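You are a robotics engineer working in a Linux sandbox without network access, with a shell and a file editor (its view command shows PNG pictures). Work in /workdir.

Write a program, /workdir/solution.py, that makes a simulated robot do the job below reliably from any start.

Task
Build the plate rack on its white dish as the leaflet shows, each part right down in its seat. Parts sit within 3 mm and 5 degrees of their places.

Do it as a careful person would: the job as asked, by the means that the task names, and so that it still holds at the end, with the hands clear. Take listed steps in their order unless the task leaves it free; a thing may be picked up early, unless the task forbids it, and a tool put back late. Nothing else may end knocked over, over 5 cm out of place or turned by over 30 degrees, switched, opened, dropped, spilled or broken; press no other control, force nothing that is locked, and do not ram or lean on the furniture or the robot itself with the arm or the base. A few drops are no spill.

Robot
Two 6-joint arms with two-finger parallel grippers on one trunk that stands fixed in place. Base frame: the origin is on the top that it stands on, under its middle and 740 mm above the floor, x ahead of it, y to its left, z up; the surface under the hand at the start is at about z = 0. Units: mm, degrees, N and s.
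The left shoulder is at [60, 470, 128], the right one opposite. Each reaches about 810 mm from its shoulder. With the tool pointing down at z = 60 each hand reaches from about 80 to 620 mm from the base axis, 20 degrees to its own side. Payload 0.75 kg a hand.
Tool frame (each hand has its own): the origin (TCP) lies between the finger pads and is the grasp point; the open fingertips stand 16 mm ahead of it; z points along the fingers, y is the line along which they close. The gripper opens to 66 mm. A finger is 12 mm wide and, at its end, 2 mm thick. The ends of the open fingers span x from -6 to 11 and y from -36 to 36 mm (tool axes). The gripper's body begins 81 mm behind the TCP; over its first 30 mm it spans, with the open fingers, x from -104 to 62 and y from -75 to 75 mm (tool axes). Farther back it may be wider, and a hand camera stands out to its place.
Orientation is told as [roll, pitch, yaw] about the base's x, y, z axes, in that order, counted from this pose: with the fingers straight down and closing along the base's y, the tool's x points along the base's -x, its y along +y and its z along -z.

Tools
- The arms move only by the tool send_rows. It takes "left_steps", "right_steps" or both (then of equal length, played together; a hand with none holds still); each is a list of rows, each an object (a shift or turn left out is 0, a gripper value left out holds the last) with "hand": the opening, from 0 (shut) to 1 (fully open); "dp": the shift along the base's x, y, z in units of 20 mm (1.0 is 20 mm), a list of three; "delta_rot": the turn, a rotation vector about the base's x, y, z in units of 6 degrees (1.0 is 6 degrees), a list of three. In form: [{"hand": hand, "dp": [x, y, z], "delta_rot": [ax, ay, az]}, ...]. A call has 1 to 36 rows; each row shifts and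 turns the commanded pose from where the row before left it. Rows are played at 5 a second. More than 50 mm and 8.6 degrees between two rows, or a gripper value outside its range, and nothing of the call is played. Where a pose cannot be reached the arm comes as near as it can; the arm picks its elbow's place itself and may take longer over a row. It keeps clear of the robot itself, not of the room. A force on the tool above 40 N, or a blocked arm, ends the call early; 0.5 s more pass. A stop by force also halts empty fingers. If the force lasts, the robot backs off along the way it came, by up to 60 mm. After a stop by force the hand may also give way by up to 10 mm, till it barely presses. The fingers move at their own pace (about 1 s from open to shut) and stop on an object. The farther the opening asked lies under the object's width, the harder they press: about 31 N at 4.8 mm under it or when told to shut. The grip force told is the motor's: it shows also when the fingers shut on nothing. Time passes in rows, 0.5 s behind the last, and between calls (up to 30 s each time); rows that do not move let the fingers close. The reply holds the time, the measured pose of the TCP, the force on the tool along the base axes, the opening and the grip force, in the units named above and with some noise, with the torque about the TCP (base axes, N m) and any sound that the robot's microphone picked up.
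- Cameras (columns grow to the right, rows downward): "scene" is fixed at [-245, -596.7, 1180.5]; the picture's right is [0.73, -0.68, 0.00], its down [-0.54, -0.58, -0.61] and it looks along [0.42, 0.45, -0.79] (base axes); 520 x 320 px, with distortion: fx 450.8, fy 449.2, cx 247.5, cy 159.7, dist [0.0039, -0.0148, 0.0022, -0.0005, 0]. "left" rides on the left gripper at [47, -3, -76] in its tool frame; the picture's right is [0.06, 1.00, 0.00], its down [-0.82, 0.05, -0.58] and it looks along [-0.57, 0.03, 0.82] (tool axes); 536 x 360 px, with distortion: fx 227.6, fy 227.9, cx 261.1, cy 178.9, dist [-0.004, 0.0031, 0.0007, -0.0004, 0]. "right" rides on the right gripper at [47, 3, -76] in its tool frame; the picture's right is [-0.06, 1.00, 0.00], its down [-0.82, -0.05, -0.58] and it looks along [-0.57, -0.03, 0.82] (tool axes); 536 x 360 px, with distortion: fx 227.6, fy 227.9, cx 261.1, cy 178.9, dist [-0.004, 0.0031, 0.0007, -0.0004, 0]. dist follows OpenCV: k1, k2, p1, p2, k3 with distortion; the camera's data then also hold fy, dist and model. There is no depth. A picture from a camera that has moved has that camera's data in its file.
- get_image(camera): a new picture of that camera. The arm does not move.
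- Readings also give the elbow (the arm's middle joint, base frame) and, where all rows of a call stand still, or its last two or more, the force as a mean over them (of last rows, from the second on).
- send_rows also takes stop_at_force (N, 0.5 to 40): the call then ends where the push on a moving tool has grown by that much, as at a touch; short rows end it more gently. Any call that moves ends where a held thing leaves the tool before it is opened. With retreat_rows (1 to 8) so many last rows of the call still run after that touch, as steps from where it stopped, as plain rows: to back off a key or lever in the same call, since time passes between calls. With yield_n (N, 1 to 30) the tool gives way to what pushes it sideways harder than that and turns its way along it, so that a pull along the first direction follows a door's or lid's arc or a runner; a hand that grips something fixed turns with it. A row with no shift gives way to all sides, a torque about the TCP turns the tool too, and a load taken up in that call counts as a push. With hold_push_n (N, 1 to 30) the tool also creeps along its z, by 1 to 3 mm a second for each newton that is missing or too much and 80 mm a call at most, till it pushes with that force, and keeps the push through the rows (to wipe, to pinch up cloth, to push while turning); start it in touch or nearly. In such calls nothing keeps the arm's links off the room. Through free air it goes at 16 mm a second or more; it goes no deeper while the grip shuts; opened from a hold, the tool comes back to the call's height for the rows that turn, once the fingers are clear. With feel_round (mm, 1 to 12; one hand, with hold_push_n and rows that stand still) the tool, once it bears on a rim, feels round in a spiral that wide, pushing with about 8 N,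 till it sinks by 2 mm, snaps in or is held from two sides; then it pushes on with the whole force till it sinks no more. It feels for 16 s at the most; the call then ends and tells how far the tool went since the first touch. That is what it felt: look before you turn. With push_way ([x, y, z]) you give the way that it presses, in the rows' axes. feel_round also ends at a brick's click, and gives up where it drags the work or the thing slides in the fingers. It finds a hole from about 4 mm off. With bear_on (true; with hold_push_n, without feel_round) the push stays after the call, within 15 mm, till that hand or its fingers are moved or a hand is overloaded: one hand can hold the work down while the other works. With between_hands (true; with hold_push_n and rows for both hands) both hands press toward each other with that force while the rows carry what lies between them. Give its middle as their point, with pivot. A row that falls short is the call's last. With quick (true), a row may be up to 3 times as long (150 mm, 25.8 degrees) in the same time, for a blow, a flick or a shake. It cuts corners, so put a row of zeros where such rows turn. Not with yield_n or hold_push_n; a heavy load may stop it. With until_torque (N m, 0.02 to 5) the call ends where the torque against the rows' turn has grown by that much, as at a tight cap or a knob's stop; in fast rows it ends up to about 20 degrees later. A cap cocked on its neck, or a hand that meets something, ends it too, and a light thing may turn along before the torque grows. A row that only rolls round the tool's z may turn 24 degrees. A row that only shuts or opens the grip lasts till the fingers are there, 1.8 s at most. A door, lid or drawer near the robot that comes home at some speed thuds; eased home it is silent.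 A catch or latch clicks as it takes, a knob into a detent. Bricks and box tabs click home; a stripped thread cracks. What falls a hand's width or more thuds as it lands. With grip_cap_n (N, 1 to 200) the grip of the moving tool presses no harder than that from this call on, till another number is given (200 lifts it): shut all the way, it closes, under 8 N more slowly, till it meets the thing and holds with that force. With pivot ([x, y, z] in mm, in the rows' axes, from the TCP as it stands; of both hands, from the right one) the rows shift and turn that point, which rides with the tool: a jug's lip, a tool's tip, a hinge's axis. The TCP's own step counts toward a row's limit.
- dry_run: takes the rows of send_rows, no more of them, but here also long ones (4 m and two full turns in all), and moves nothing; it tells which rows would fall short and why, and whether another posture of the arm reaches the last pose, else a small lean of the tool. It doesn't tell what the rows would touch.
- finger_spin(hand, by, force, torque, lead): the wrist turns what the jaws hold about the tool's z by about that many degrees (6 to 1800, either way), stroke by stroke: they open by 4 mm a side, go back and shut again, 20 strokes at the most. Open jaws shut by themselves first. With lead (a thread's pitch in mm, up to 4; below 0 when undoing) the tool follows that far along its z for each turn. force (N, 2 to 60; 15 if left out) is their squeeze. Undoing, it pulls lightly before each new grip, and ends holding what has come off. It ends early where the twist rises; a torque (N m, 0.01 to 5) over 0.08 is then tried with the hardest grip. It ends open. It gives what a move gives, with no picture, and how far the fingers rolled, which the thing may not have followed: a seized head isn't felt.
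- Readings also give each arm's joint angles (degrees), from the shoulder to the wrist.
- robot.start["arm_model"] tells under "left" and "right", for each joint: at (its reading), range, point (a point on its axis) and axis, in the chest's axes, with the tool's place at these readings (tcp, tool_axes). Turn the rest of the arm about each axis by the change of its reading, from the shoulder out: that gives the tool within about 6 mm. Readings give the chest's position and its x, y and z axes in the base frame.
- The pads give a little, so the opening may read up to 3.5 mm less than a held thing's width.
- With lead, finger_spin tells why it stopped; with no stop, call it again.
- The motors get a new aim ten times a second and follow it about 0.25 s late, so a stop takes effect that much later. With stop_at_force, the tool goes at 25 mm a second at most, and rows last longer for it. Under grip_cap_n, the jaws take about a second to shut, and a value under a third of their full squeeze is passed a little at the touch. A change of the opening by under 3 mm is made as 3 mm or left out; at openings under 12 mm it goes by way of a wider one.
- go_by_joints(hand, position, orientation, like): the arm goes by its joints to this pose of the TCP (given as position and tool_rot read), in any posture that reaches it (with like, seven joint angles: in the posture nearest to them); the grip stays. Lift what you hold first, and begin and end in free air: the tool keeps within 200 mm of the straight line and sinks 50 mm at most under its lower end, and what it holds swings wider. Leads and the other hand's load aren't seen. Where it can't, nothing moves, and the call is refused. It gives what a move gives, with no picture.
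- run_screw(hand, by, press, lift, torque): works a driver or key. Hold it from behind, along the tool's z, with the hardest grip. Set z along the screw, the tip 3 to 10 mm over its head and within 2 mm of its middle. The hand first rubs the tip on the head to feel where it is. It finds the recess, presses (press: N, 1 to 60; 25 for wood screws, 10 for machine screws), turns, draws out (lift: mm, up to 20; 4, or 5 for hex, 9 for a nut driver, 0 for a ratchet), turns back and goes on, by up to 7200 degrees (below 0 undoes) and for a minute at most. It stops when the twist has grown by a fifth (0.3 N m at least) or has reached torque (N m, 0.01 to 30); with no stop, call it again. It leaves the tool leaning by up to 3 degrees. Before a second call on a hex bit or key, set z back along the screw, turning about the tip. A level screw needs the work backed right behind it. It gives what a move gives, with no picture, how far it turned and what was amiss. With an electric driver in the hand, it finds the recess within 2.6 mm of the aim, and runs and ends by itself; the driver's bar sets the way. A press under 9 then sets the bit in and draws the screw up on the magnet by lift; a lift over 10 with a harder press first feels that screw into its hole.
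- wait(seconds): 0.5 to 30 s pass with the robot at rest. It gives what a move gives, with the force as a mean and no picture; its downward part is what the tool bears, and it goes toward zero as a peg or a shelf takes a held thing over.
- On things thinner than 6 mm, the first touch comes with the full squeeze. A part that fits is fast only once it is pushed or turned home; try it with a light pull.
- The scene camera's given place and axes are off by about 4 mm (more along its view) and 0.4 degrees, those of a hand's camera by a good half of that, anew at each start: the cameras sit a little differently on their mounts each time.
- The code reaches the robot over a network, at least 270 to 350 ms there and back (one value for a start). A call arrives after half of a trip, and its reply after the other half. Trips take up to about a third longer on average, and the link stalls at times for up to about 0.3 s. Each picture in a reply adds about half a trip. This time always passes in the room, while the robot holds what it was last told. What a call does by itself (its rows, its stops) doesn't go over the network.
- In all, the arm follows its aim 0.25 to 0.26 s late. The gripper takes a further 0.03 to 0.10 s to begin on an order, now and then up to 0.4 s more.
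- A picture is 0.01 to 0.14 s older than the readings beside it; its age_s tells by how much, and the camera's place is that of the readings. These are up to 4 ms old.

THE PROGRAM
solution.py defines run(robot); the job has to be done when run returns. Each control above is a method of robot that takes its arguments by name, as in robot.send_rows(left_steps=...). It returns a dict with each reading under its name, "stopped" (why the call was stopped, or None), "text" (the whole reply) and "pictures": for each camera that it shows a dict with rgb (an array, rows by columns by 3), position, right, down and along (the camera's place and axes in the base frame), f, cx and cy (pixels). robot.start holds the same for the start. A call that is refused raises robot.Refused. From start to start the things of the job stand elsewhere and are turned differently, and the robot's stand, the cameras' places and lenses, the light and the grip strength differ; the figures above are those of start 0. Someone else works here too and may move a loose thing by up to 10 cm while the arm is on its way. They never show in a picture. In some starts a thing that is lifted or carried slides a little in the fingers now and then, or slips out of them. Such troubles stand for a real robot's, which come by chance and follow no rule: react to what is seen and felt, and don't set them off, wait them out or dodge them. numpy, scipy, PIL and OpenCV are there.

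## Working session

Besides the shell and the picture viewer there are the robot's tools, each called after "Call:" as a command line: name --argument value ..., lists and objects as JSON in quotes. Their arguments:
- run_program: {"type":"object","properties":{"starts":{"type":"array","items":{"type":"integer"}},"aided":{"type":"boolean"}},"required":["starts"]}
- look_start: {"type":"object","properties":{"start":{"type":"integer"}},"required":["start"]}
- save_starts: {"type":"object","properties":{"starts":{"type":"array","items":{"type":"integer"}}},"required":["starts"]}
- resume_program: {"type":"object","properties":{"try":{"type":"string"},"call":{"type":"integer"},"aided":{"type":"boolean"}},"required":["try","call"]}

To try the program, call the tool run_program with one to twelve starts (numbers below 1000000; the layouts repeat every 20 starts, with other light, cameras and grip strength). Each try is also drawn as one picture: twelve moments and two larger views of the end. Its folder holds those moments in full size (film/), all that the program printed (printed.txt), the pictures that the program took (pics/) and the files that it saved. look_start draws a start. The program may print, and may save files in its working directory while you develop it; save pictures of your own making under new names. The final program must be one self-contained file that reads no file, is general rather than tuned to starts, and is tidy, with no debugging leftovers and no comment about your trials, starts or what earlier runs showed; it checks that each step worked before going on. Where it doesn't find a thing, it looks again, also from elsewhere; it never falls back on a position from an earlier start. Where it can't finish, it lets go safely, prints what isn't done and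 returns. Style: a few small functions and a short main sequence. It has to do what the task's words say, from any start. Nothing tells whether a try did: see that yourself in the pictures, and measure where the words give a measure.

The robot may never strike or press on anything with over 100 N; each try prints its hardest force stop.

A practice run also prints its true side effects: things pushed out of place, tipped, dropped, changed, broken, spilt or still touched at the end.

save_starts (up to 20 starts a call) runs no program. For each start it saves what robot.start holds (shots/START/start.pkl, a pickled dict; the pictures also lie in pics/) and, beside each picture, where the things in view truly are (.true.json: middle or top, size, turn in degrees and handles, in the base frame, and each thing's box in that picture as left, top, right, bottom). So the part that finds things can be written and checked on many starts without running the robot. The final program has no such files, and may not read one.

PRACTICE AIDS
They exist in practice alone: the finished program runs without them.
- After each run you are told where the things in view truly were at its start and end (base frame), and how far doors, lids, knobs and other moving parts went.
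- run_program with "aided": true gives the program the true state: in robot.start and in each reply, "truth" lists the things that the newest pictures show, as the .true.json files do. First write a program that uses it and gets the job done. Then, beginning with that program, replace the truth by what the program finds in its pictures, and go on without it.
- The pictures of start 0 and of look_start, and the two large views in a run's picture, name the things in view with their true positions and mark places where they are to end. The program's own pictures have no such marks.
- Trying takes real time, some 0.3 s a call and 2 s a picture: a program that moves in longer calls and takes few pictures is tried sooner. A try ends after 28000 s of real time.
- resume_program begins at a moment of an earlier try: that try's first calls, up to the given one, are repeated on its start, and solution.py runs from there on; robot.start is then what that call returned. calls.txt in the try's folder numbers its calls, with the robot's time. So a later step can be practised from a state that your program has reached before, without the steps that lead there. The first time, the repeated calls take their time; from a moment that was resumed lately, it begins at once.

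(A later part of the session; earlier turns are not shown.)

```bash
cd /workdir && wc -l src/*.py && cat src/a_geometry.py src/b_shapes.py
```

```text
   91 src/a_geometry.py
  153 src/b_shapes.py
  269 src/c_vision.py
  182 src/d_arm.py
  167 src/e_scene.py
  133 src/f_moves.py
  245 src/g_skills.py
   90 src/z_debug.py
 1330 total
"""Builds the plate rack on its dish in the leaflet's order: bars, rails, hoops, pegs, cup, divider.

Every thing has an edge model that is matched in the hand cameras' pictures.  One Kalman filter holds
the poses of all things together with the errors of both arms, so each picture both places the things
and calibrates the arm that took it.  Units are mm and radians, unless a name says degrees.
"""
from itertools import product

import cv2
import numpy as np
from scipy.linalg import block_diag
from scipy.spatial.transform import Rotation

AXES = np.eye(3)
BOARD_TOP = 16.0
RANDOM = np.random.default_rng(0)


class Trouble(Exception):
    """A step did not work; the text says what was seen or felt."""


# ---------------------------------------------------------------- poses

def pose(position, rotation=AXES):
    T = np.eye(4)
    T[:3, :3], T[:3, 3] = rotation, position
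    return T


def at(x=0, y=0, z=0, roll=0, pitch=0, yaw=0):
    """A pose from a position and three angles in degrees."""
    return pose((x, y, z), Rotation.from_euler("xyz", [roll, pitch, yaw], degrees=True).as_matrix())


def pointing_down(*args, **kwargs):
    """A tool pose, with the angles counted from fingers straight down."""
    return at(*args, **kwargs) @ at(pitch=180)


def framed(position, axes):
    """A pose from three axes that are only nearly square."""
    u, _, vt = np.linalg.svd(np.transpose(axes))
    return pose(position, u @ vt)


def inv(T):
    return pose(-T[:3, :3].T @ T[:3, 3], T[:3, :3].T)


def apply(T, points):
    return points @ T[:3, :3].T + T[:3, 3]


def raised(T, height):
    return pose((0, 0, height)) @ T


def pose_of(twist):
    return pose(twist[:3], cv2.Rodrigues(np.array(twist[3:], float))[0])


def twist_of(T):
    return np.r_[T[:3, 3], Rotation.from_matrix(T[:3, :3]).as_rotvec()]


def step_between(a, b):
    """The shift and the turn, both in base axes, that lead from pose a to pose b."""
    return twist_of(pose(b[:3, 3] - a[:3, 3], b[:3, :3] @ a[:3, :3].T))


def stepped(T, step):
    return pose(T[:3, 3] + step[:3], pose_of(step)[:3, :3] @ T[:3, :3])


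def adjoint(T):
    """The matrix that takes a twist from the frame T to the frame that T is given in."""
    (x, y, z), R = T[:3, 3], T[:3, :3]
    return np.block([[R, np.array([[0, -z, y], [z, 0, -x], [-y, x, 0]]) @ R], [0 * R, R]])


def spread(mm, degrees, frame=np.eye(4)):
    """The covariance of a twist with these deviations along and about the axes of a frame."""
    root = adjoint(frame) * np.r_[np.ones(3) * mm, np.ones(3) * np.radians(degrees)]
    return root @ root.T


def unit(vectors):
    return vectors / (np.linalg.norm(vectors, axis=-1, keepdims=True) + 1e-12)


# ---------------------------------------------------------------- shapes

WOOD, TEAL, PALE_TEAL, BLUE, WHITE, STEEL, HOLE = range(7)


def spaced(a, b, step):
    a, b = np.array(a, float), np.array(b, float)
    length = np.linalg.norm(b - a)
    count, margin = max(1, round(length / step)), min(1 / length, 0.4)
    return a + (margin + (1 - 2 * margin) * (np.arange(count) + 0.5) / count)[:, None] * (b - a)


def edge_rows(points, way, face_a, face_b, radius, colour):
    """Edge samples, one a row: point, direction, normals of its two faces, rod radius and colour."""
    vectors = [np.broadcast_to(v, points.shape) for v in (points, way, face_a, face_b)]
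    return np.hstack(vectors + [np.tile([radius, colour], (len(points), 1))])


def box_edges(boxes, colour, steps=(4, 3, 4), above=-1.0):
    """The outer edges of a solid made of boxes (x0, x1, y0, y1, z0, z1)."""
    boxes = np.reshape(boxes, (-1, 3, 2)).astype(float)
    rows = []
    for box, i, side_j, side_k in product(boxes, range(3), (0, 1), (0, 1)):
        j, k = (i + 1) % 3, (i + 2) % 3
        ends = np.zeros((2, 3))
        ends[:, i], ends[:, j], ends[:, k] = box[i], box[j, side_j], box[k, side_k]
        points, a, b = spaced(*ends, steps[i]), AXES[j] * (2 * side_j - 1), AXES[k] * (2 * side_k - 1)
        buried = np.min([box_distance(points + 0.1 * way, boxes) for way in (a + b, a - b, b - a)], axis=0) == 0
        rows.append(edge_rows(points[~buried & (points[:, 2] > above)], AXES[i], a, b, 0, colour))
    return np.vstack(rows)


def rod_edges(path, radius, colour, step=4.0, sides=(1, -1)):
    return np.vstack([edge_rows(spaced(a, b, step), side * unit(np.subtract(b, a)), 0, 0, radius, colour)
                      for a, b in zip(path, path[1:]) for side in sides])


def ring_edges(centre, radius, colour, up=1, count=12):
    angles = (np.arange(count) + 0.5) * 2 * np.pi / count
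    out = np.c_[np.cos(angles), np.sin(angles), 0 * angles]
    return edge_rows(centre + radius * out, np.cross(AXES[2], out), up * AXES[2],
                     -out if colour == HOLE else out, 0, colour)


def tip_edges(centre, radius, colour):
    """The outline of an upright rod's rounded end."""
    rows = ring_edges(centre, 0, colour, count=16)
    return edge_rows(rows[:, :3], rows[:, 3:6], 0, 0, radius, colour)


def box_distance(points, boxes):
    """How far each point lies from the nearest box."""
    outside = np.maximum(boxes[:, :, 0] - points[:, None], points[:, None] - boxes[:, :, 1])
    return np.linalg.norm(np.maximum(outside, 0), axis=2).min(axis=1)


def walls(x, y, thickness, z0, z1, shift=0.0):
    """Four boxes round an opening of half sizes x and y, shifted along y."""
    X, y0, y1 = x + thickness, shift - y, shift + y
    return [(-X, X, y0 - thickness, y0, z0, z1), (-X, X, y1, y1 + thickness, z0, z1),
            (-X, -x, y0, y1, z0, z1), (x, X, y0, y1, z0, z1)]


class Shape:
    """Edges to match in pictures, and boxes that hide what is behind them; the origin is under the middle."""

    def __init__(self, edges, boxes):
        self.edges = np.vstack(edges)
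        self.boxes = np.reshape(boxes, (-1, 3, 2)).astype(float)
        self.size = self.boxes[:, :, 1].max(axis=0) - self.boxes[:, :, 0].min(axis=0)

    def with_parts(self, shape, places):
        """The look of a stand with its parts in it."""
        edges = [shape.edges[::2] + np.r_[T[:3, 3], np.zeros(11)] for T in places]
        boxes = [shape.boxes + T[:3, 3:] for T in places]
        return Shape([self.edges] + edges, np.vstack([self.boxes] + boxes))


DISH_FLOOR, BAR_FRAMES, CUP_FRAME = 6.0, (-61.0, 139.0), -133.2
BAR_NOTCH, BAR_HOLE, RAIL_NOTCH, RAIL_HOLES = 46.0, 80.0, 100.0, np.arange(-75.0, 76, 30)


def dish_shape():
    frames = [box for y in BAR_FRAMES for box in walls(96.3, 9.75, 3.74, DISH_FLOOR, 14, y)]
    frames += walls(66, 28.85, 3.74, DISH_FLOOR, 14, CUP_FRAME)
    return Shape([box_edges(frames, BLUE, (5, 1.7, 4), DISH_FLOOR + 1.5)], frames + walls(102.4, 171, 8.6, 0, 13.8))


def beam_shape(x, y, whole, notched, notch, gap, holes, radius):
    """A wooden beam: one layer of it is whole, the other has two notches, and its top has holes."""
    spans = [(-x, -notch - gap), (gap - notch, notch - gap), (notch + gap, x)]
    boxes = [(-x, x, -y, y, *whole)] + [(*span, -y, y, *notched) for span in spans]
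    return Shape([box_edges(boxes, WOOD)] + [ring_edges(hole, radius, HOLE) for hole in holes], boxes)


def hoop_shape():
    half = [(36 + 10 * np.sin(a), 0, 86 + 10 * np.cos(a)) for a in np.radians([0, 30, 60, 90])] + [(46, 0, 3)]
    path = [(-x, y, z) for x, y, z in half[::-1]] + half
    legs = [(x - 2.7, x + 2.7, -2.7, 2.7, 0, 93) for x in (-46, 46)]
    return Shape([rod_edges(path, 2.9, STEEL)] + [tip_edges(end, 2.9, STEEL) for end in (path[0], path[-1])],
                 legs + [(-46, 46, -2.7, 2.7, 93.3, 98.7)])


def cup_shape():
    sides = walls(62.25, 25.25, 2.75, 0, 85)
    ribs = [(x - 1.75, x + 1.75, y - 2.25, y + 2.25, 0, 82.9) for x in (-4.5, 4.5) for y in (-23, 23)]
    sides.append((-62.25, 62.25, -25.25, 25.25, 0, 3.5))
    return Shape([box_edges(sides, TEAL), box_edges(ribs, TEAL, (1.5,) * 3, 82.7)], sides + ribs)


def peg_shape():
    ends = [ring_edges((0, 0, z), 4.8, PALE_TEAL, up, 20) for z, up in ((0.6, -1), (109.4, 1))]
    return Shape([rod_edges([(0, 0, 0), (0, 0, 110)], 5, PALE_TEAL)] + ends, [(-4, 4, -4, 4, 0, 110)])


def block_shape(colour, *boxes):
    return Shape([box_edges(boxes, colour)], boxes)


SHAPES = {
    "dish": dish_shape(),
    "bar": beam_shape(95, 9, (0, 25.4), (25.4, 40), BAR_NOTCH, 8.36, [(x, 0, 39.3) for x in (-80, 80)], 5.1),
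    "rail": beam_shape(125, 8, (10.3, 36), (0, 10.3), RAIL_NOTCH, 9.6, [(x, 0, 34.4) for x in RAIL_HOLES], 3.45),
    "hoop": hoop_shape(),
    "peg": peg_shape(),
    "cup": cup_shape(),
    "divider": block_shape(WHITE, (-24.5, 24.5, -2, 2, 0, 100)),
    "hoop stand": block_shape(WOOD, (-54.2, -37.8, -107, 107, 0, 31), (37.8, 54.2, -107, 107, 0, 31)),
    "peg stand": block_shape(WOOD, (-95, 95, -10, 10, 0, 31)),
    "divider stand": block_shape(WOOD, (-31, 31, -8.9, 8.9, 0, 19.8)),
}
STANDS = {"hoop stand": ("hoop", [at(0, y, 4) for y in range(-90, 91, 36)]),
          "peg stand": ("peg", [at(x, 0, 4) for x in range(-72, 73, 48)]),
          "divider stand": ("divider", [at()])}


def finger_hulls(opening):
    """The corners of the two fingers and their knuckles in the tool frame."""
    back = [(-27, 6.5, -54), (-27, 25, -54), (19, 19, -35)]
    finger = back + [(7.5, 0, 17), (-2.5, 0, 17), (7.5, 2, 17), (19, 4, -35)]
    knuckle = back + [(26.7, 5, -47), (26.4, 23, -45), (27, 25, -50), (24, 24.5, -57), (18, 26, -67), (18, 6, -67)]
    return [np.add(hull, (0, opening / 2, 0)) * (1, side, 1) for hull in (finger, knuckle) for side in (1, -1)]


def hand_boxes(opening):
    """Boxes that hold the fingers, the gripper's body and its camera, in the tool frame."""
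    slices = [(-6, 11, 4, 11, 17), (-7, 11, 6, 5, 11), (-9, 12, 8, -1, 5), (-11, 13, 10, -8, -1),
              (-15, 16, 14, -20, -8), (-20, 19, 19, -35, -20), (-30, 28, 26, -81, -35)]
    fingers = [(x0, x1, *sorted([side * opening / 2, side * (opening / 2 + thick)]), z0, z1)
               for x0, x1, thick, z0, z1 in slices for side in (1, -1)]
    return np.reshape(fingers + [(-104, 62, -75, 75, -240, -81), (30, 72, -25, 25, -120, -66)], (-1, 3, 2))
```

```bash
cd /workdir && cat src/c_vision.py src/d_arm.py
```

```text
# ---------------------------------------------------------------- pictures

EDGE_BIAS = 0.5


def soft(x, width):
    return 1 / (1 + np.exp(-np.clip(x / width, -30, 30)))


def white_of(rgb):
    """The colour of a picture's brightest tenth."""
    colours = cv2.GaussianBlur(rgb, (0, 0), 2).reshape(-1, 3).astype(np.float32)
    level = colours.min(axis=1)
    return np.median(colours[level >= np.percentile(level, 90)], axis=0)


def colour_maps(image):
    """For each colour of edge, how well each pixel of a white-balanced picture fits it."""
    red, green, blue = np.moveaxis(image, 2, 0)
    wood = soft(green - blue - 0.72 * (red - green), 0.006) * soft(red - blue - 0.25 * green - 0.03, 0.012)
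    teal = soft(0.74 * green - red - 0.01, 0.012)
    pale_teal = soft(0.9 * green - red - 0.005, 0.012)
    frame = soft(blue - 1.06 * red - 0.01, 0.012) * (1 - teal) * soft(blue - 0.2, 0.03)
    neutral = soft(0.15 * green + 0.015 - abs(red - blue), 0.012) * (1 - teal)
    white = soft(image.min(axis=2) - 0.42, 0.05) * (1 - wood)
    steel = 0.55 + 0.45 * neutral * soft(green - 0.25, 0.04)
    return np.array([wood, teal, pale_teal, frame, white, steel, wood], np.float32)


def contrast(step, level):
    """From 0 to 1: how clear an edge is that has this step of colour at this brightness."""
    return step ** 2 / (step ** 2 + (0.07 * (level + 0.25)) ** 2) * (0.6 + 0.4 * step / (step + 0.15))


class View:
    """A hand camera's picture, with the arm's joint readings at that moment."""

    def __init__(self, picture, arm):
        self.lens, self.arm, self.q = picture, arm, arm.q
        self.image = cv2.GaussianBlur(picture["rgb"].astype(np.float32), (0, 0), 0.5) / arm.white
        self.colours = colour_maps(self.image)
        self.free = np.pad(np.ones(np.subtract(self.image.shape[:2], 6), np.uint8), 3)
        self.free = self.free_of([apply(inv(arm.mount()), hull) for hull in finger_hulls(arm.opening)], 6)

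    def camera(self):
        return self.arm.tool(self.q) @ self.arm.mount()

    def pixels(self, points):
        lens, depth = self.lens, np.maximum(points[..., 2], 3)
        a, b = np.clip(points[..., 0] / depth, -20, 20), np.clip(points[..., 1] / depth, -20, 20)
        (k1, k2, p1, p2, _), r = lens["dist"], np.minimum(a * a + b * b, 3)
        bulge = 1 + k1 * r + k2 * r * r
        return np.stack([(a * (bulge + 2 * (p1 * b + p2 * a)) + p2 * r) * lens["f"] + lens["cx"],
                         (b * (bulge + 2 * (p1 * b + p2 * a)) + p1 * r) * lens["fy"] + lens["cy"]], axis=-1)

    def cells(self, pixels):
        """The row and column of each pixel, kept within the picture."""
        cells = np.clip(pixels.round().astype(int), 0, np.subtract(self.free.shape[::-1], 1))
        return cells[..., 1], cells[..., 0]

    def free_of(self, hulls, margin):
        """The mask of usable pixels without those near these convex solids (camera frame)."""
        covered = np.zeros_like(self.free)
        for hull in hulls:
            cv2.fillConvexPoly(covered, cv2.convexHull(self.pixels(hull).round().astype(np.int32)), 1)
        return self.free * (1 - cv2.dilate(covered, np.ones((2 * margin + 1,) * 2, np.uint8)))


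def outline(edges, T):
    """Edge samples at one or many poses in the camera frame: points, outward normals, facing?, crease?"""
    point, way, a, b = (edges[:, i:i + 3] @ np.swapaxes(T[..., :3, :3], -1, -2) for i in (0, 3, 6, 9))
    point = point + T[..., None, :3, 3]
    ray, radius = unit(point), edges[:, 12]
    normal = np.cross(way, ray)
    seen_a, seen_b = -(a * ray).sum(-1), -(b * ray).sum(-1)
    apart = 400 * np.linalg.norm(normal, axis=-1) / np.linalg.norm(point, axis=-1)
    facing = ((np.maximum(seen_a, seen_b) > 0.05) | (radius > 0)) & (apart > 0.2 + np.arange(len(edges)) * 0.618 % 0.8)
    normal = unit(normal) * np.where((normal * (a + b)).sum(-1, keepdims=True) < 0, -1, 1)
    return point + normal * radius[:, None], normal, facing, np.minimum(seen_a, seen_b) > 0.03


def hidden(points, boxes, T, grow):
    """Which points (camera frame) lie behind the boxes of a thing at pose T."""
    eye, rays = inv(T)[:3, 3], (points @ T[:3, :3] + 1e-9)[:, None]
    t0, t1 = (boxes[:, :, 0] - grow - eye) / rays, (boxes[:, :, 1] + grow - eye) / rays
    enter, leave = np.minimum(t0, t1).max(axis=2), np.maximum(t0, t1).min(axis=2)
    end = 1 - (1 + 3 * max(grow, 0)) / np.linalg.norm(rays, axis=2)
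    return ((enter < leave) & (enter > 0) & (enter < end)).any(axis=1)


def visible_edges(view, shape, T, others):
    """A shape's unhidden samples: pixels, normals, crease?, colours, and their pixel shifts per twist."""
    points, normals, facing, crease = outline(shape.edges, T)
    pixels = view.pixels(points)
    keep = np.flatnonzero(facing & (points[:, 2] > 20) & (view.free[view.cells(pixels)] > 0))
    for boxes, place, grow in [(shape.boxes, T, -0.3)] + [(other.boxes, place, 0.3) for other, place in others]:
        if len(keep):
            keep = keep[~hidden(points[keep], boxes, place, grow)]
    points, normals = points[keep], unit(normals[keep, :2])
    slope = np.c_[normals, -(normals * points[:, :2]).sum(1) / points[:, 2]] * view.lens["f"] / points[:, 2:]
    slope = slope @ T[:3, :3]
    shifts = np.c_[slope, np.cross(apply(inv(T), points), slope)]
    return pixels[keep], normals, crease[keep], shape.edges[keep, 13].astype(int), shifts


def edges_across(view, pixels, normals, crease, colours, reach):
    """Along each sample's normal, in half pixels: the offsets of picture edges and how well they suit it."""
    offsets = np.arange(-reach - 2, reach + 2.1, 0.5)

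    def profile(image, aside=0):
        spots = (pixels + aside * normals[:, ::-1] * (-1, 1))[:, None] + offsets[:, None] * normals[:, None]
        return cv2.remap(image, spots.astype(np.float32), None, cv2.INTER_LINEAR, borderMode=cv2.BORDER_REPLICATE)

    shade = sum(profile(view.image, aside) for aside in (-1, 0, 1)) / 3
    change = shade[:, 2:] - shade[:, :-2]
    step = cv2.GaussianBlur(np.linalg.norm(change, axis=2), (3, 1), 0)
    before, step, after = step[:, 2:-4], step[:, 3:-3], step[:, 4:-2]
    fits = sum(profile(view.colours[c]) * (colours == c)[:, None] for c in set(colours))
    inner, outer = fits[:, 1:-7], fits[:, 7:-1]
    suits = np.where(crease[:, None], np.maximum(inner, outer) * (0.3 + 0.7 * np.minimum(inner, outer)),
                     inner * (1 - 0.4 * outer))
    suits = np.where((colours == HOLE)[:, None], inner * (change[:, 3:-3].sum(axis=2) < 0), suits)
    suits = suits * ((step > before) & (step >= after)) * profile(view.free)[:, 4:-4]
    fine = 0.25 * np.clip((before - after) / np.minimum(before - 2 * step + after, -1e-6), -1, 1)
    return offsets[4:-4] + fine, suits * contrast(step, shade[:, 4:-4].mean(axis=2))


def met_edges(suits, moves, blur):
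    """For each row of pixel moves, one for each sample: how many samples then lie on an edge that suits them."""
    table = cv2.GaussianBlur(cv2.dilate(suits.astype(np.float32), np.ones((1, int(2 * blur) | 1))), (0, 1), blur)
    columns = np.clip((2 * moves).round().astype(int) + table.shape[1] // 2, 0, table.shape[1] - 1)
    return table[np.arange(len(table)), columns].sum(axis=1)


def coarse_twist(shifts, root, suits, reach):
    """A random search within the covariance root @ root.T for the twist that meets the most edges."""
    some = RANDOM.permutation(len(shifts))[:300]
    modes = root @ np.linalg.svd(shifts[some] @ root, full_matrices=False)[2][:8].T
    tries = RANDOM.normal(size=(100 * reach, modes.shape[1]))
    for width in (0.4, 0.25, 0.15, 0.1):
        scores = met_edges(suits[some], tries @ (shifts[some] @ modes).T, reach / 5) - 0.5 * (tries ** 2).sum(axis=1)
        best = tries[np.argsort(-scores)[:25]]
        tries = np.vstack([best, np.repeat(best, reach, 0) + width * RANDOM.normal(size=(25 * reach, len(best.T)))])
    return modes @ best[0]


def neighbouring_twist(twist, origin, prior, information, shifts, suits, reach):
    """The best twist along the ways that change each of its numbers at the least cost, to leave a wrong edge."""
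    ways = np.linalg.inv(np.linalg.inv(prior) + information)
    ways /= np.percentile(np.abs(shifts @ ways), 98, axis=0) + 1e-9
    tries = twist + (np.arange(-reach, reach + 1)[:, None, None] * ways.T).reshape(-1, len(twist))
    scores = met_edges(suits, (tries - origin) @ shifts.T, 1.5)
    return tries[np.argmax(scores - 0.25 * (tries @ np.linalg.inv(prior) * tries).sum(axis=1))]


def fine_twist(twist, prior, shifts, offsets, suits, widths):
    """Draws the samples to the edges near them; gives the twist, the information on it and each sample's score."""
    for width in widths:
        votes = suits * np.exp(-0.5 * ((offsets - (shifts @ twist)[:, None]) / width) ** 2)
        weights = 1 / (votes.sum(axis=1) + 0.15)
        information = shifts.T @ (shifts * (weights * votes.sum(axis=1))[:, None])
        pull = shifts.T @ (weights * (votes * offsets).sum(axis=1))
        twist = prior @ np.linalg.solve(np.eye(len(prior)) + information @ prior, pull)
    return twist, information, votes.max(axis=1)


def last_twist(twist, prior, shifts, offsets, suits, owners):
    """Like fine_twist, but light and blur may make each thing's outline seem a little swollen or shrunk."""
    size, swell = len(twist), EDGE_BIAS ** 2 * np.eye(owners.shape[1])
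    twist, full, scores = fine_twist(np.r_[twist, 0 * owners[0]], block_diag(prior, swell), np.c_[shifts, owners],
                                     offsets, suits, (1.5, 1.2, 1, 0.8, 0.8))
    shared = full[:size, size:] @ np.linalg.solve(full[size:, size:] + np.linalg.inv(swell), full[size:, :size])
    return twist[:size], full[:size, :size] - shared, scores


def grade(scores, shifts):
    """How well samples match: their mean, but less if those that fix the place along one of the axes don't."""
    if len(scores) < 10:
        return 0.0
    share = unit(shifts[:, :3]) ** 2
    share /= share.max(axis=0) + 0.01
    return min(scores.mean(), 1.5 * ((scores @ share + 0.8) / (share.sum(axis=0) + 2)).min())


def match(view, group, prior, others):
    """Fits (shape, pose in the camera frame) pairs to a picture, starting from a joint covariance.

    Gives their twists, the information that the picture holds on these, and each one's grade and sample count.
    """
    twist, root, reach = np.zeros(len(prior)), np.linalg.cholesky(prior), None
    while reach != 3:
        placed = [(shape, T @ pose_of(part)) for (shape, T), part in zip(group, twist.reshape(-1, 6))]
        found = [visible_edges(view, *placed[k], placed[:k] + placed[k + 1:] + others) for k in range(len(group))]
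        owner = np.concatenate([np.full(len(edges[0]), k) for k, edges in enumerate(found)])
        if len(owner) < 6:
            return 0 * twist, 0 * prior, np.zeros(len(group)), np.zeros(len(group))
        *samples, own_shifts = map(np.concatenate, zip(*found))
        shifts = (np.eye(len(group))[owner][:, :, None] * own_shifts[:, None]).reshape(len(owner), -1)
        doubt = np.percentile(np.linalg.norm(shifts @ root, axis=1), 90)
        reach = int(np.clip(4 * doubt + 1, 12, 36)) if reach is None else 12 if reach > 12 else 3
        (offsets, suits), origin = edges_across(view, *samples, reach), twist
        data = prior, shifts, offsets + (shifts @ origin)[:, None], suits
        if reach > 3:
            twist = twist + coarse_twist(shifts, root * min(1.5, reach / (3 * doubt)), suits, reach)
            twist, information, _ = fine_twist(twist, *data, (2.5, 2, 1.5))
            for _ in range(3):
                twist = neighbouring_twist(twist, origin, prior, information, shifts, suits, 10)
                twist, information, _ = fine_twist(twist, *data, (1.5, 1.2))
    twist, information, scores = last_twist(twist, *data, np.eye(len(group))[owner])
    grades = [grade(scores[owner == k], own_shifts[owner == k]) for k in range(len(group))]
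    return twist, information, np.array(grades), np.bincount(owner, minlength=len(group))


def edge_evidence(view, colour):
    """For twelve directions of the outward normal: is there an edge of this colour near each pixel?"""
    dx, dy = (cv2.Sobel(view.image, -1, *order) / 8 for order in ((1, 0), (0, 1)))
    xx, xy, yy = ((a * b) @ np.ones(3, np.float32) for a, b in ((dx, dx), (dx, dy), (dy, dy)))
    clear, doubled = contrast(0.8 * np.sqrt(xx + yy), view.image[..., 1]), np.arctan2(2 * xy, xx - yy)
    maps = []
    for angle in np.arange(12, dtype=np.float32) * np.float32(np.pi / 6):
        inner, outer = (np.roll(view.colours[colour], (round(k * np.sin(angle)), round(k * np.cos(angle))), (0, 1))
                        for k in (2, -2))
        maps.append(cv2.dilate(clear * (np.cos(doubled - 2 * angle) > 0.7) * inner * (1 - 0.4 * outer), None,
                               iterations=3))
    return maps


def coloured_poses(view, edges, layers, attitude, free):
    """Of all places and turns on the table near the camera, those that put these samples on their colours."""
    into_camera, reach = inv(view.camera()), np.linalg.norm(edges[:, :2], axis=1).max()
    spots = np.mgrid[100:620:5, -520:520:5, 0:1].reshape(3, -1).T @ into_camera[:3, :3].T
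    middles = spots + apply(into_camera @ attitude, edges[:, :3].mean(axis=0))
    rows, columns = view.cells(view.pixels(middles))
    spots = spots[(np.linalg.norm(middles, axis=1) < 450) & (rows > 0) & (rows < 300)
                  & (columns > 0) & (columns < free.shape[1] - 1)].astype(np.float32)
    turns = np.array([into_camera @ at(yaw=yaw) @ attitude for yaw in np.arange(0, 360, np.clip(300 / reach, 3, 6))])
    worth = free * np.where([cv2.dilate(layer, None, iterations=3) > 0.4 for layer in view.colours], 2, -3)
    turn, spot = np.indices((len(turns), len(spots))).reshape(2, -1)
    credit = np.zeros(len(turn), np.int16)
    for point, layer in zip(edges[:30, :3], layers):
        offsets = (turns @ np.r_[point, 1])[:, :3].astype(np.float32)
        credit += worth[layer][view.cells(view.pixels(offsets[turn] + spots[spot]))]
        keep = credit >= min(np.percentile(credit, 55 if len(credit) > 3000 else 0), credit.max() - 4)
        turn, spot, credit = turn[keep], spot[keep], credit[keep]
    keep = np.argsort(-credit)[:2000]
    poses = turns[turn[keep]]
    poses[:, :3, 3] += spots[spot[keep]]
    return poses


def likely_poses(view, shape, attitude, free, count=3):
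    """Scans a picture for a shape that rests in this attitude; gives the best (score, pose) pairs."""
    edges = RANDOM.permutation(shape.edges[shape.edges[:, 13] != HOLE])[:160]
    colours, layer = np.unique(edges[:, 13].astype(int), return_inverse=True)
    telling = edges[np.argsort(edges[:, 13] == STEEL, kind="stable")]
    poses = coloured_poses(view, telling, telling[:, 13].astype(int), attitude, free)
    evidence = np.array([edge_evidence(view, colour) for colour in colours])
    points, normals, facing, _ = outline(edges, poses)
    cells = view.cells(view.pixels(points))
    direction = np.round(np.arctan2(normals[..., 1], normals[..., 0]) * 6 / np.pi).astype(int) % 12
    scores = (facing * free[cells] * (evidence[(layer, direction) + cells] - 0.25)).sum(axis=1) / facing.sum(axis=1)
    best, middles = [], points.mean(axis=1)
    for _ in range(count):
        k = scores.argmax()
        best.append((scores[k], view.camera() @ poses[k]))
        scores[np.linalg.norm(middles - middles[k], axis=1) < 15] = -1
    return best


# ---------------------------------------------------------------- arms

JOINTS = [0, 1, 3, 4, 5, 6]
FULL_OPENING = 66.0
BASE, OFFSET, SAG, GAIN, DRIFT, MOUNT = range(6)
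ARM_DOUBT = np.array([[6, 6, 4, *np.radians([1.0, 1.0, 1.5])],
                      np.radians([2.5] * 6),
                      np.radians([0, 0.4, 0.6, 0.8, 0.8, 0]),
                      [0.01] * 6,
                      [0.8, 0.8, 0.8, *np.radians([0.2] * 3)],
                      [2, 2, 2, *np.radians([0.3] * 3)]])
DEAD_BAND = np.radians([0.16, 0.28, 0.45, 0.13, 0.2, 0.13])
DEAD_BAND_PER_LOAD, GIVE_PER_LOAD = np.radians([[0, 0.07, 0, 0, 0, 0], [0, 0.14, 0.09, 0.8, 0, 0]])


def eased(count):
    """Fractions of a way that starts and ends gently."""
    return (1 - np.cos(np.arange(1, count + 1) * np.pi / count)) / 2


class Arm:
    """One arm: its readings, a model of where its tool truly is, and moves that allow for joint friction."""

    def __init__(self, robot, side, slot):
        start, self.robot, self.side, self.slot = robot.start, robot, side, slot
        model, chest = start["arm_model"][side], framed(start["chest position"], start["chest axes"])
        self.zero, self.limits = (np.radians(model[key])[JOINTS] for key in ("at", "range"))
        self.hinges = apply(chest, np.array(model["point"])[JOINTS])
        self.axes = unit(np.array(model["axis"])[JOINTS] @ chest[:3, :3].T)
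        self.home = chest @ framed(model["tcp"], model["tool_axes"])
        self.error, self.load, self.held = np.zeros((6, 6)), 0.0, None
        self.read(start)
        self.way, self.last_seen_from = np.zeros(6), self.chain(self.q)[0]
        self.command = self.aim(self.q)
        self.camera_place = inv(self.last_seen_from) @ self.camera_of(start["pictures"][side])
        self.white = white_of(start["pictures"][side]["rgb"])

    @staticmethod
    def camera_of(picture):
        return framed(picture["position"], [picture[axis] for axis in ("right", "down", "along")])

    def read(self, reply):
        told = pointing_down(*reply[self.side + "_position"], *reply[self.side + "_tool_rot"])
        self.q = self.invert(self.chain, told, np.radians(reply[self.side + "_joint angles"])[JOINTS])[0]
        self.opening = reply[self.side + "_opening"]

    def chain(self, q):
        """The tool's pose at these joint angles and the twist of each joint, as a column."""
        T, axes, hinges = np.eye(4), [], []
        for axis, hinge, angle in zip(self.axes, self.hinges, q - self.zero):
            axes.append(T[:3, :3] @ axis)
            hinges.append(apply(T, hinge))
            turn = cv2.Rodrigues(axis * angle)[0]
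            T = T @ pose(hinge - turn @ hinge, turn)
        return T @ self.home, np.c_[np.cross(hinges, axes), axes].T, hinges

    def weight_torques(self, q):
        """What the links' weight and the load put on each joint, in N m."""
        T, twists, hinges = self.chain(q)
        masses = [(0.8, (hinges[1] + hinges[2]) / 2, 2), (0.8, (hinges[2] + hinges[4]) / 2, 3),
                  (0.9, apply(T, -110 * AXES[2]), 6), (self.load, T[:3, 3], 6)]
        return sum(-9.81e-3 * kg * (twists[2] + twists[3] * y - twists[4] * x) * (np.arange(6) < joints)
                   for kg, (x, y, _), joints in masses)

    def true_chain(self, q):
        """Like chain, with the arm's errors as far as they are known."""
        error, foot = self.error, pose(self.hinges[0])
        T, twists, _ = self.chain(q + error[OFFSET] + error[SAG] * self.weight_torques(q)
                                  + error[GAIN] * (q - self.zero))
        stand = foot @ pose_of(error[BASE]) @ inv(foot)
        return stand @ T @ pose_of(error[DRIFT]), adjoint(stand) @ twists

    def tool(self, q=None):
        return self.true_chain(self.q if q is None else q)[0]

    def mount(self):
        return self.camera_place @ pose_of(self.error[MOUNT])

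    def twists(self, q, size, camera=False):
        """How the tool, or its camera, moves with each number of the filter's state."""
        T, joints = self.true_chain(q)
        matrix = np.zeros((6, size))
        matrix[:, self.slot] = np.hstack([adjoint(pose(self.hinges[0])), joints, joints * self.weight_torques(q),
                                          joints * (q - self.zero), adjoint(T), adjoint(T @ self.mount()) * camera])
        return matrix

    def correct(self, change):
        self.error += change.reshape(6, 6)

    @staticmethod
    def invert(chain, goal, q):
        """Joint angles near q that bring the tool to the goal, and whether they get it there."""
        weight = np.array([1, 1, 1, 200, 200, 200])
        for _ in range(25):
            T, twists = chain(q)[:2]
            miss = step_between(T, goal) * weight
            if np.linalg.norm(miss) < 0.01:
                return q, True
            slope = adjoint(pose(-T[:3, 3])) @ twists * weight[:, None]
            step = np.linalg.solve(slope.T @ slope + 4 * np.eye(6), slope.T @ miss)
            q = (q + step * min(1, 0.5 / np.abs(step).max()) + np.pi) % (2 * np.pi) - np.pi
        return q, False

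    def solve(self, goal, margin=3):
        """The readings at which the tool truly is at the goal, or None if that is not well within reach."""
        x, y, _ = apply(goal, -200 * AXES[2]) - self.hinges[1]
        waist = -np.arctan2(y, x)
        seed = np.array([waist, 0.2, 1.3, 0, 1.5, 0])
        seed[5] = np.arctan2(*(inv(goal) @ self.chain(seed)[0])[1::-1, 0])
        q, there = self.invert(self.true_chain, goal, seed)
        room = np.minimum(q - self.limits[:, 0], self.limits[:, 1] - q) - np.radians([0, 0, 22, 0, 0, 0])
        return q if there and np.degrees(room.min()) > margin else None

    def picture(self):
        picture = self.robot.get_image(camera=self.side)["pictures"][self.side]
        self.q = self.invert(self.chain, self.camera_of(picture) @ inv(self.camera_place), self.q)[0]
        return View(picture, self)

    def send(self, rows, **options):
        """Plays rows; True if the robot stopped them, which puts its commanded pose where the tool is."""
        for first in range(0, len(rows), 36):
            reply = self.robot.send_rows(**{self.side + "_steps": rows[first:first + 36]}, **options)
            self.read(reply)
            if options: LOG('send', options, [l for l in reply['text'].splitlines() if 'went' in l], reply[self.side+'_ft_force'])
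            if reply["stopped"]:
                self.command, self.way = self.chain(self.q)[0], np.zeros(6)
                return True
        return False

    def aim(self, q):
        """The pose to command for these readings, allowing for the arm's sag and each joint's friction."""
        load = self.weight_torques(q)
        return self.chain(q - GIVE_PER_LOAD * load + self.way * (DEAD_BAND + DEAD_BAND_PER_LOAD * abs(load)))[0]

    def follow(self, path):
        """Plays joint readings, one a row; a share of what the tool misses the last by is allowed for from now on."""
        rows = []
        for before, q in zip([self.q] + path, path):
            self.way = np.clip(self.way + np.clip((q - before) / np.radians(0.04), -0.6, 0.6), -1, 1)
            last, self.command = self.command, self.aim(q)
            step = step_between(last, self.command) / np.repeat([20, np.radians(6)], 3)
            count = int(max(np.linalg.norm(step[:3]) / 2.4, np.linalg.norm(step[3:]) / 1.4)) + 1
            rows += [{"dp": (step[:3] / count).tolist(), "delta_rot": (step[3:] / count).tolist()}] * count
        if self.send(rows):
            raise Trouble(f"the {self.side} arm was stopped on its way")
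        miss = step_between(self.chain(path[-1])[0], self.chain(self.q)[0])
        self.command = stepped(self.command, 0.6 * miss / max(1, np.linalg.norm(miss[:3]) / 5))

    def slide(self, goal, speed=8.0):
        """Moves the tool straight to the goal, at so many mm a row."""
        start, q, path = self.tool(), self.q, []
        step = step_between(start, goal)
        for part in eased(int(max(np.linalg.norm(step[:3]), 200 * np.linalg.norm(step[3:])) / speed) + 5):
            q, there = self.invert(self.true_chain, stepped(start, part * step), q)
            if not there:
                raise Trouble(f"the {self.side} arm cannot reach that far")
            path.append(q)
        self.follow(path)

    def settle(self, goal, points=np.zeros(3), within=1.0):
        """Slides again and again until these points of the tool frame are where the goal puts them."""
        for tries in range(7):
            miss = np.linalg.norm((apply(self.tool(), points) - apply(goal, points)) * (1, 1, 0.3), axis=-1).max()
            LOG('  settle', (apply(self.tool(), points) - apply(goal, points)).ravel())
            if miss < within + 0.2 * tries:
                return
            self.slide(goal)
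        raise Trouble(f"the {self.side} arm stays {miss:.1f} mm off its aim")

    def feel_down(self):
        """Has the robot feel round for a hole under what it holds and press it in."""
        if not self.send([{}] * 5, hold_push_n=9, push_way=[0, 0, -1], feel_round=2.5):
            self.send([{"dp": [0, 0, -0.07]}] * 25, stop_at_force=2)

    def set_opening(self, opening):
        if abs(opening - self.opening) > 1:
            self.send([{"hand": opening / FULL_OPENING}] * 2)

    def close(self):
        self.send([{"hand": 0.0}] * 3)
```

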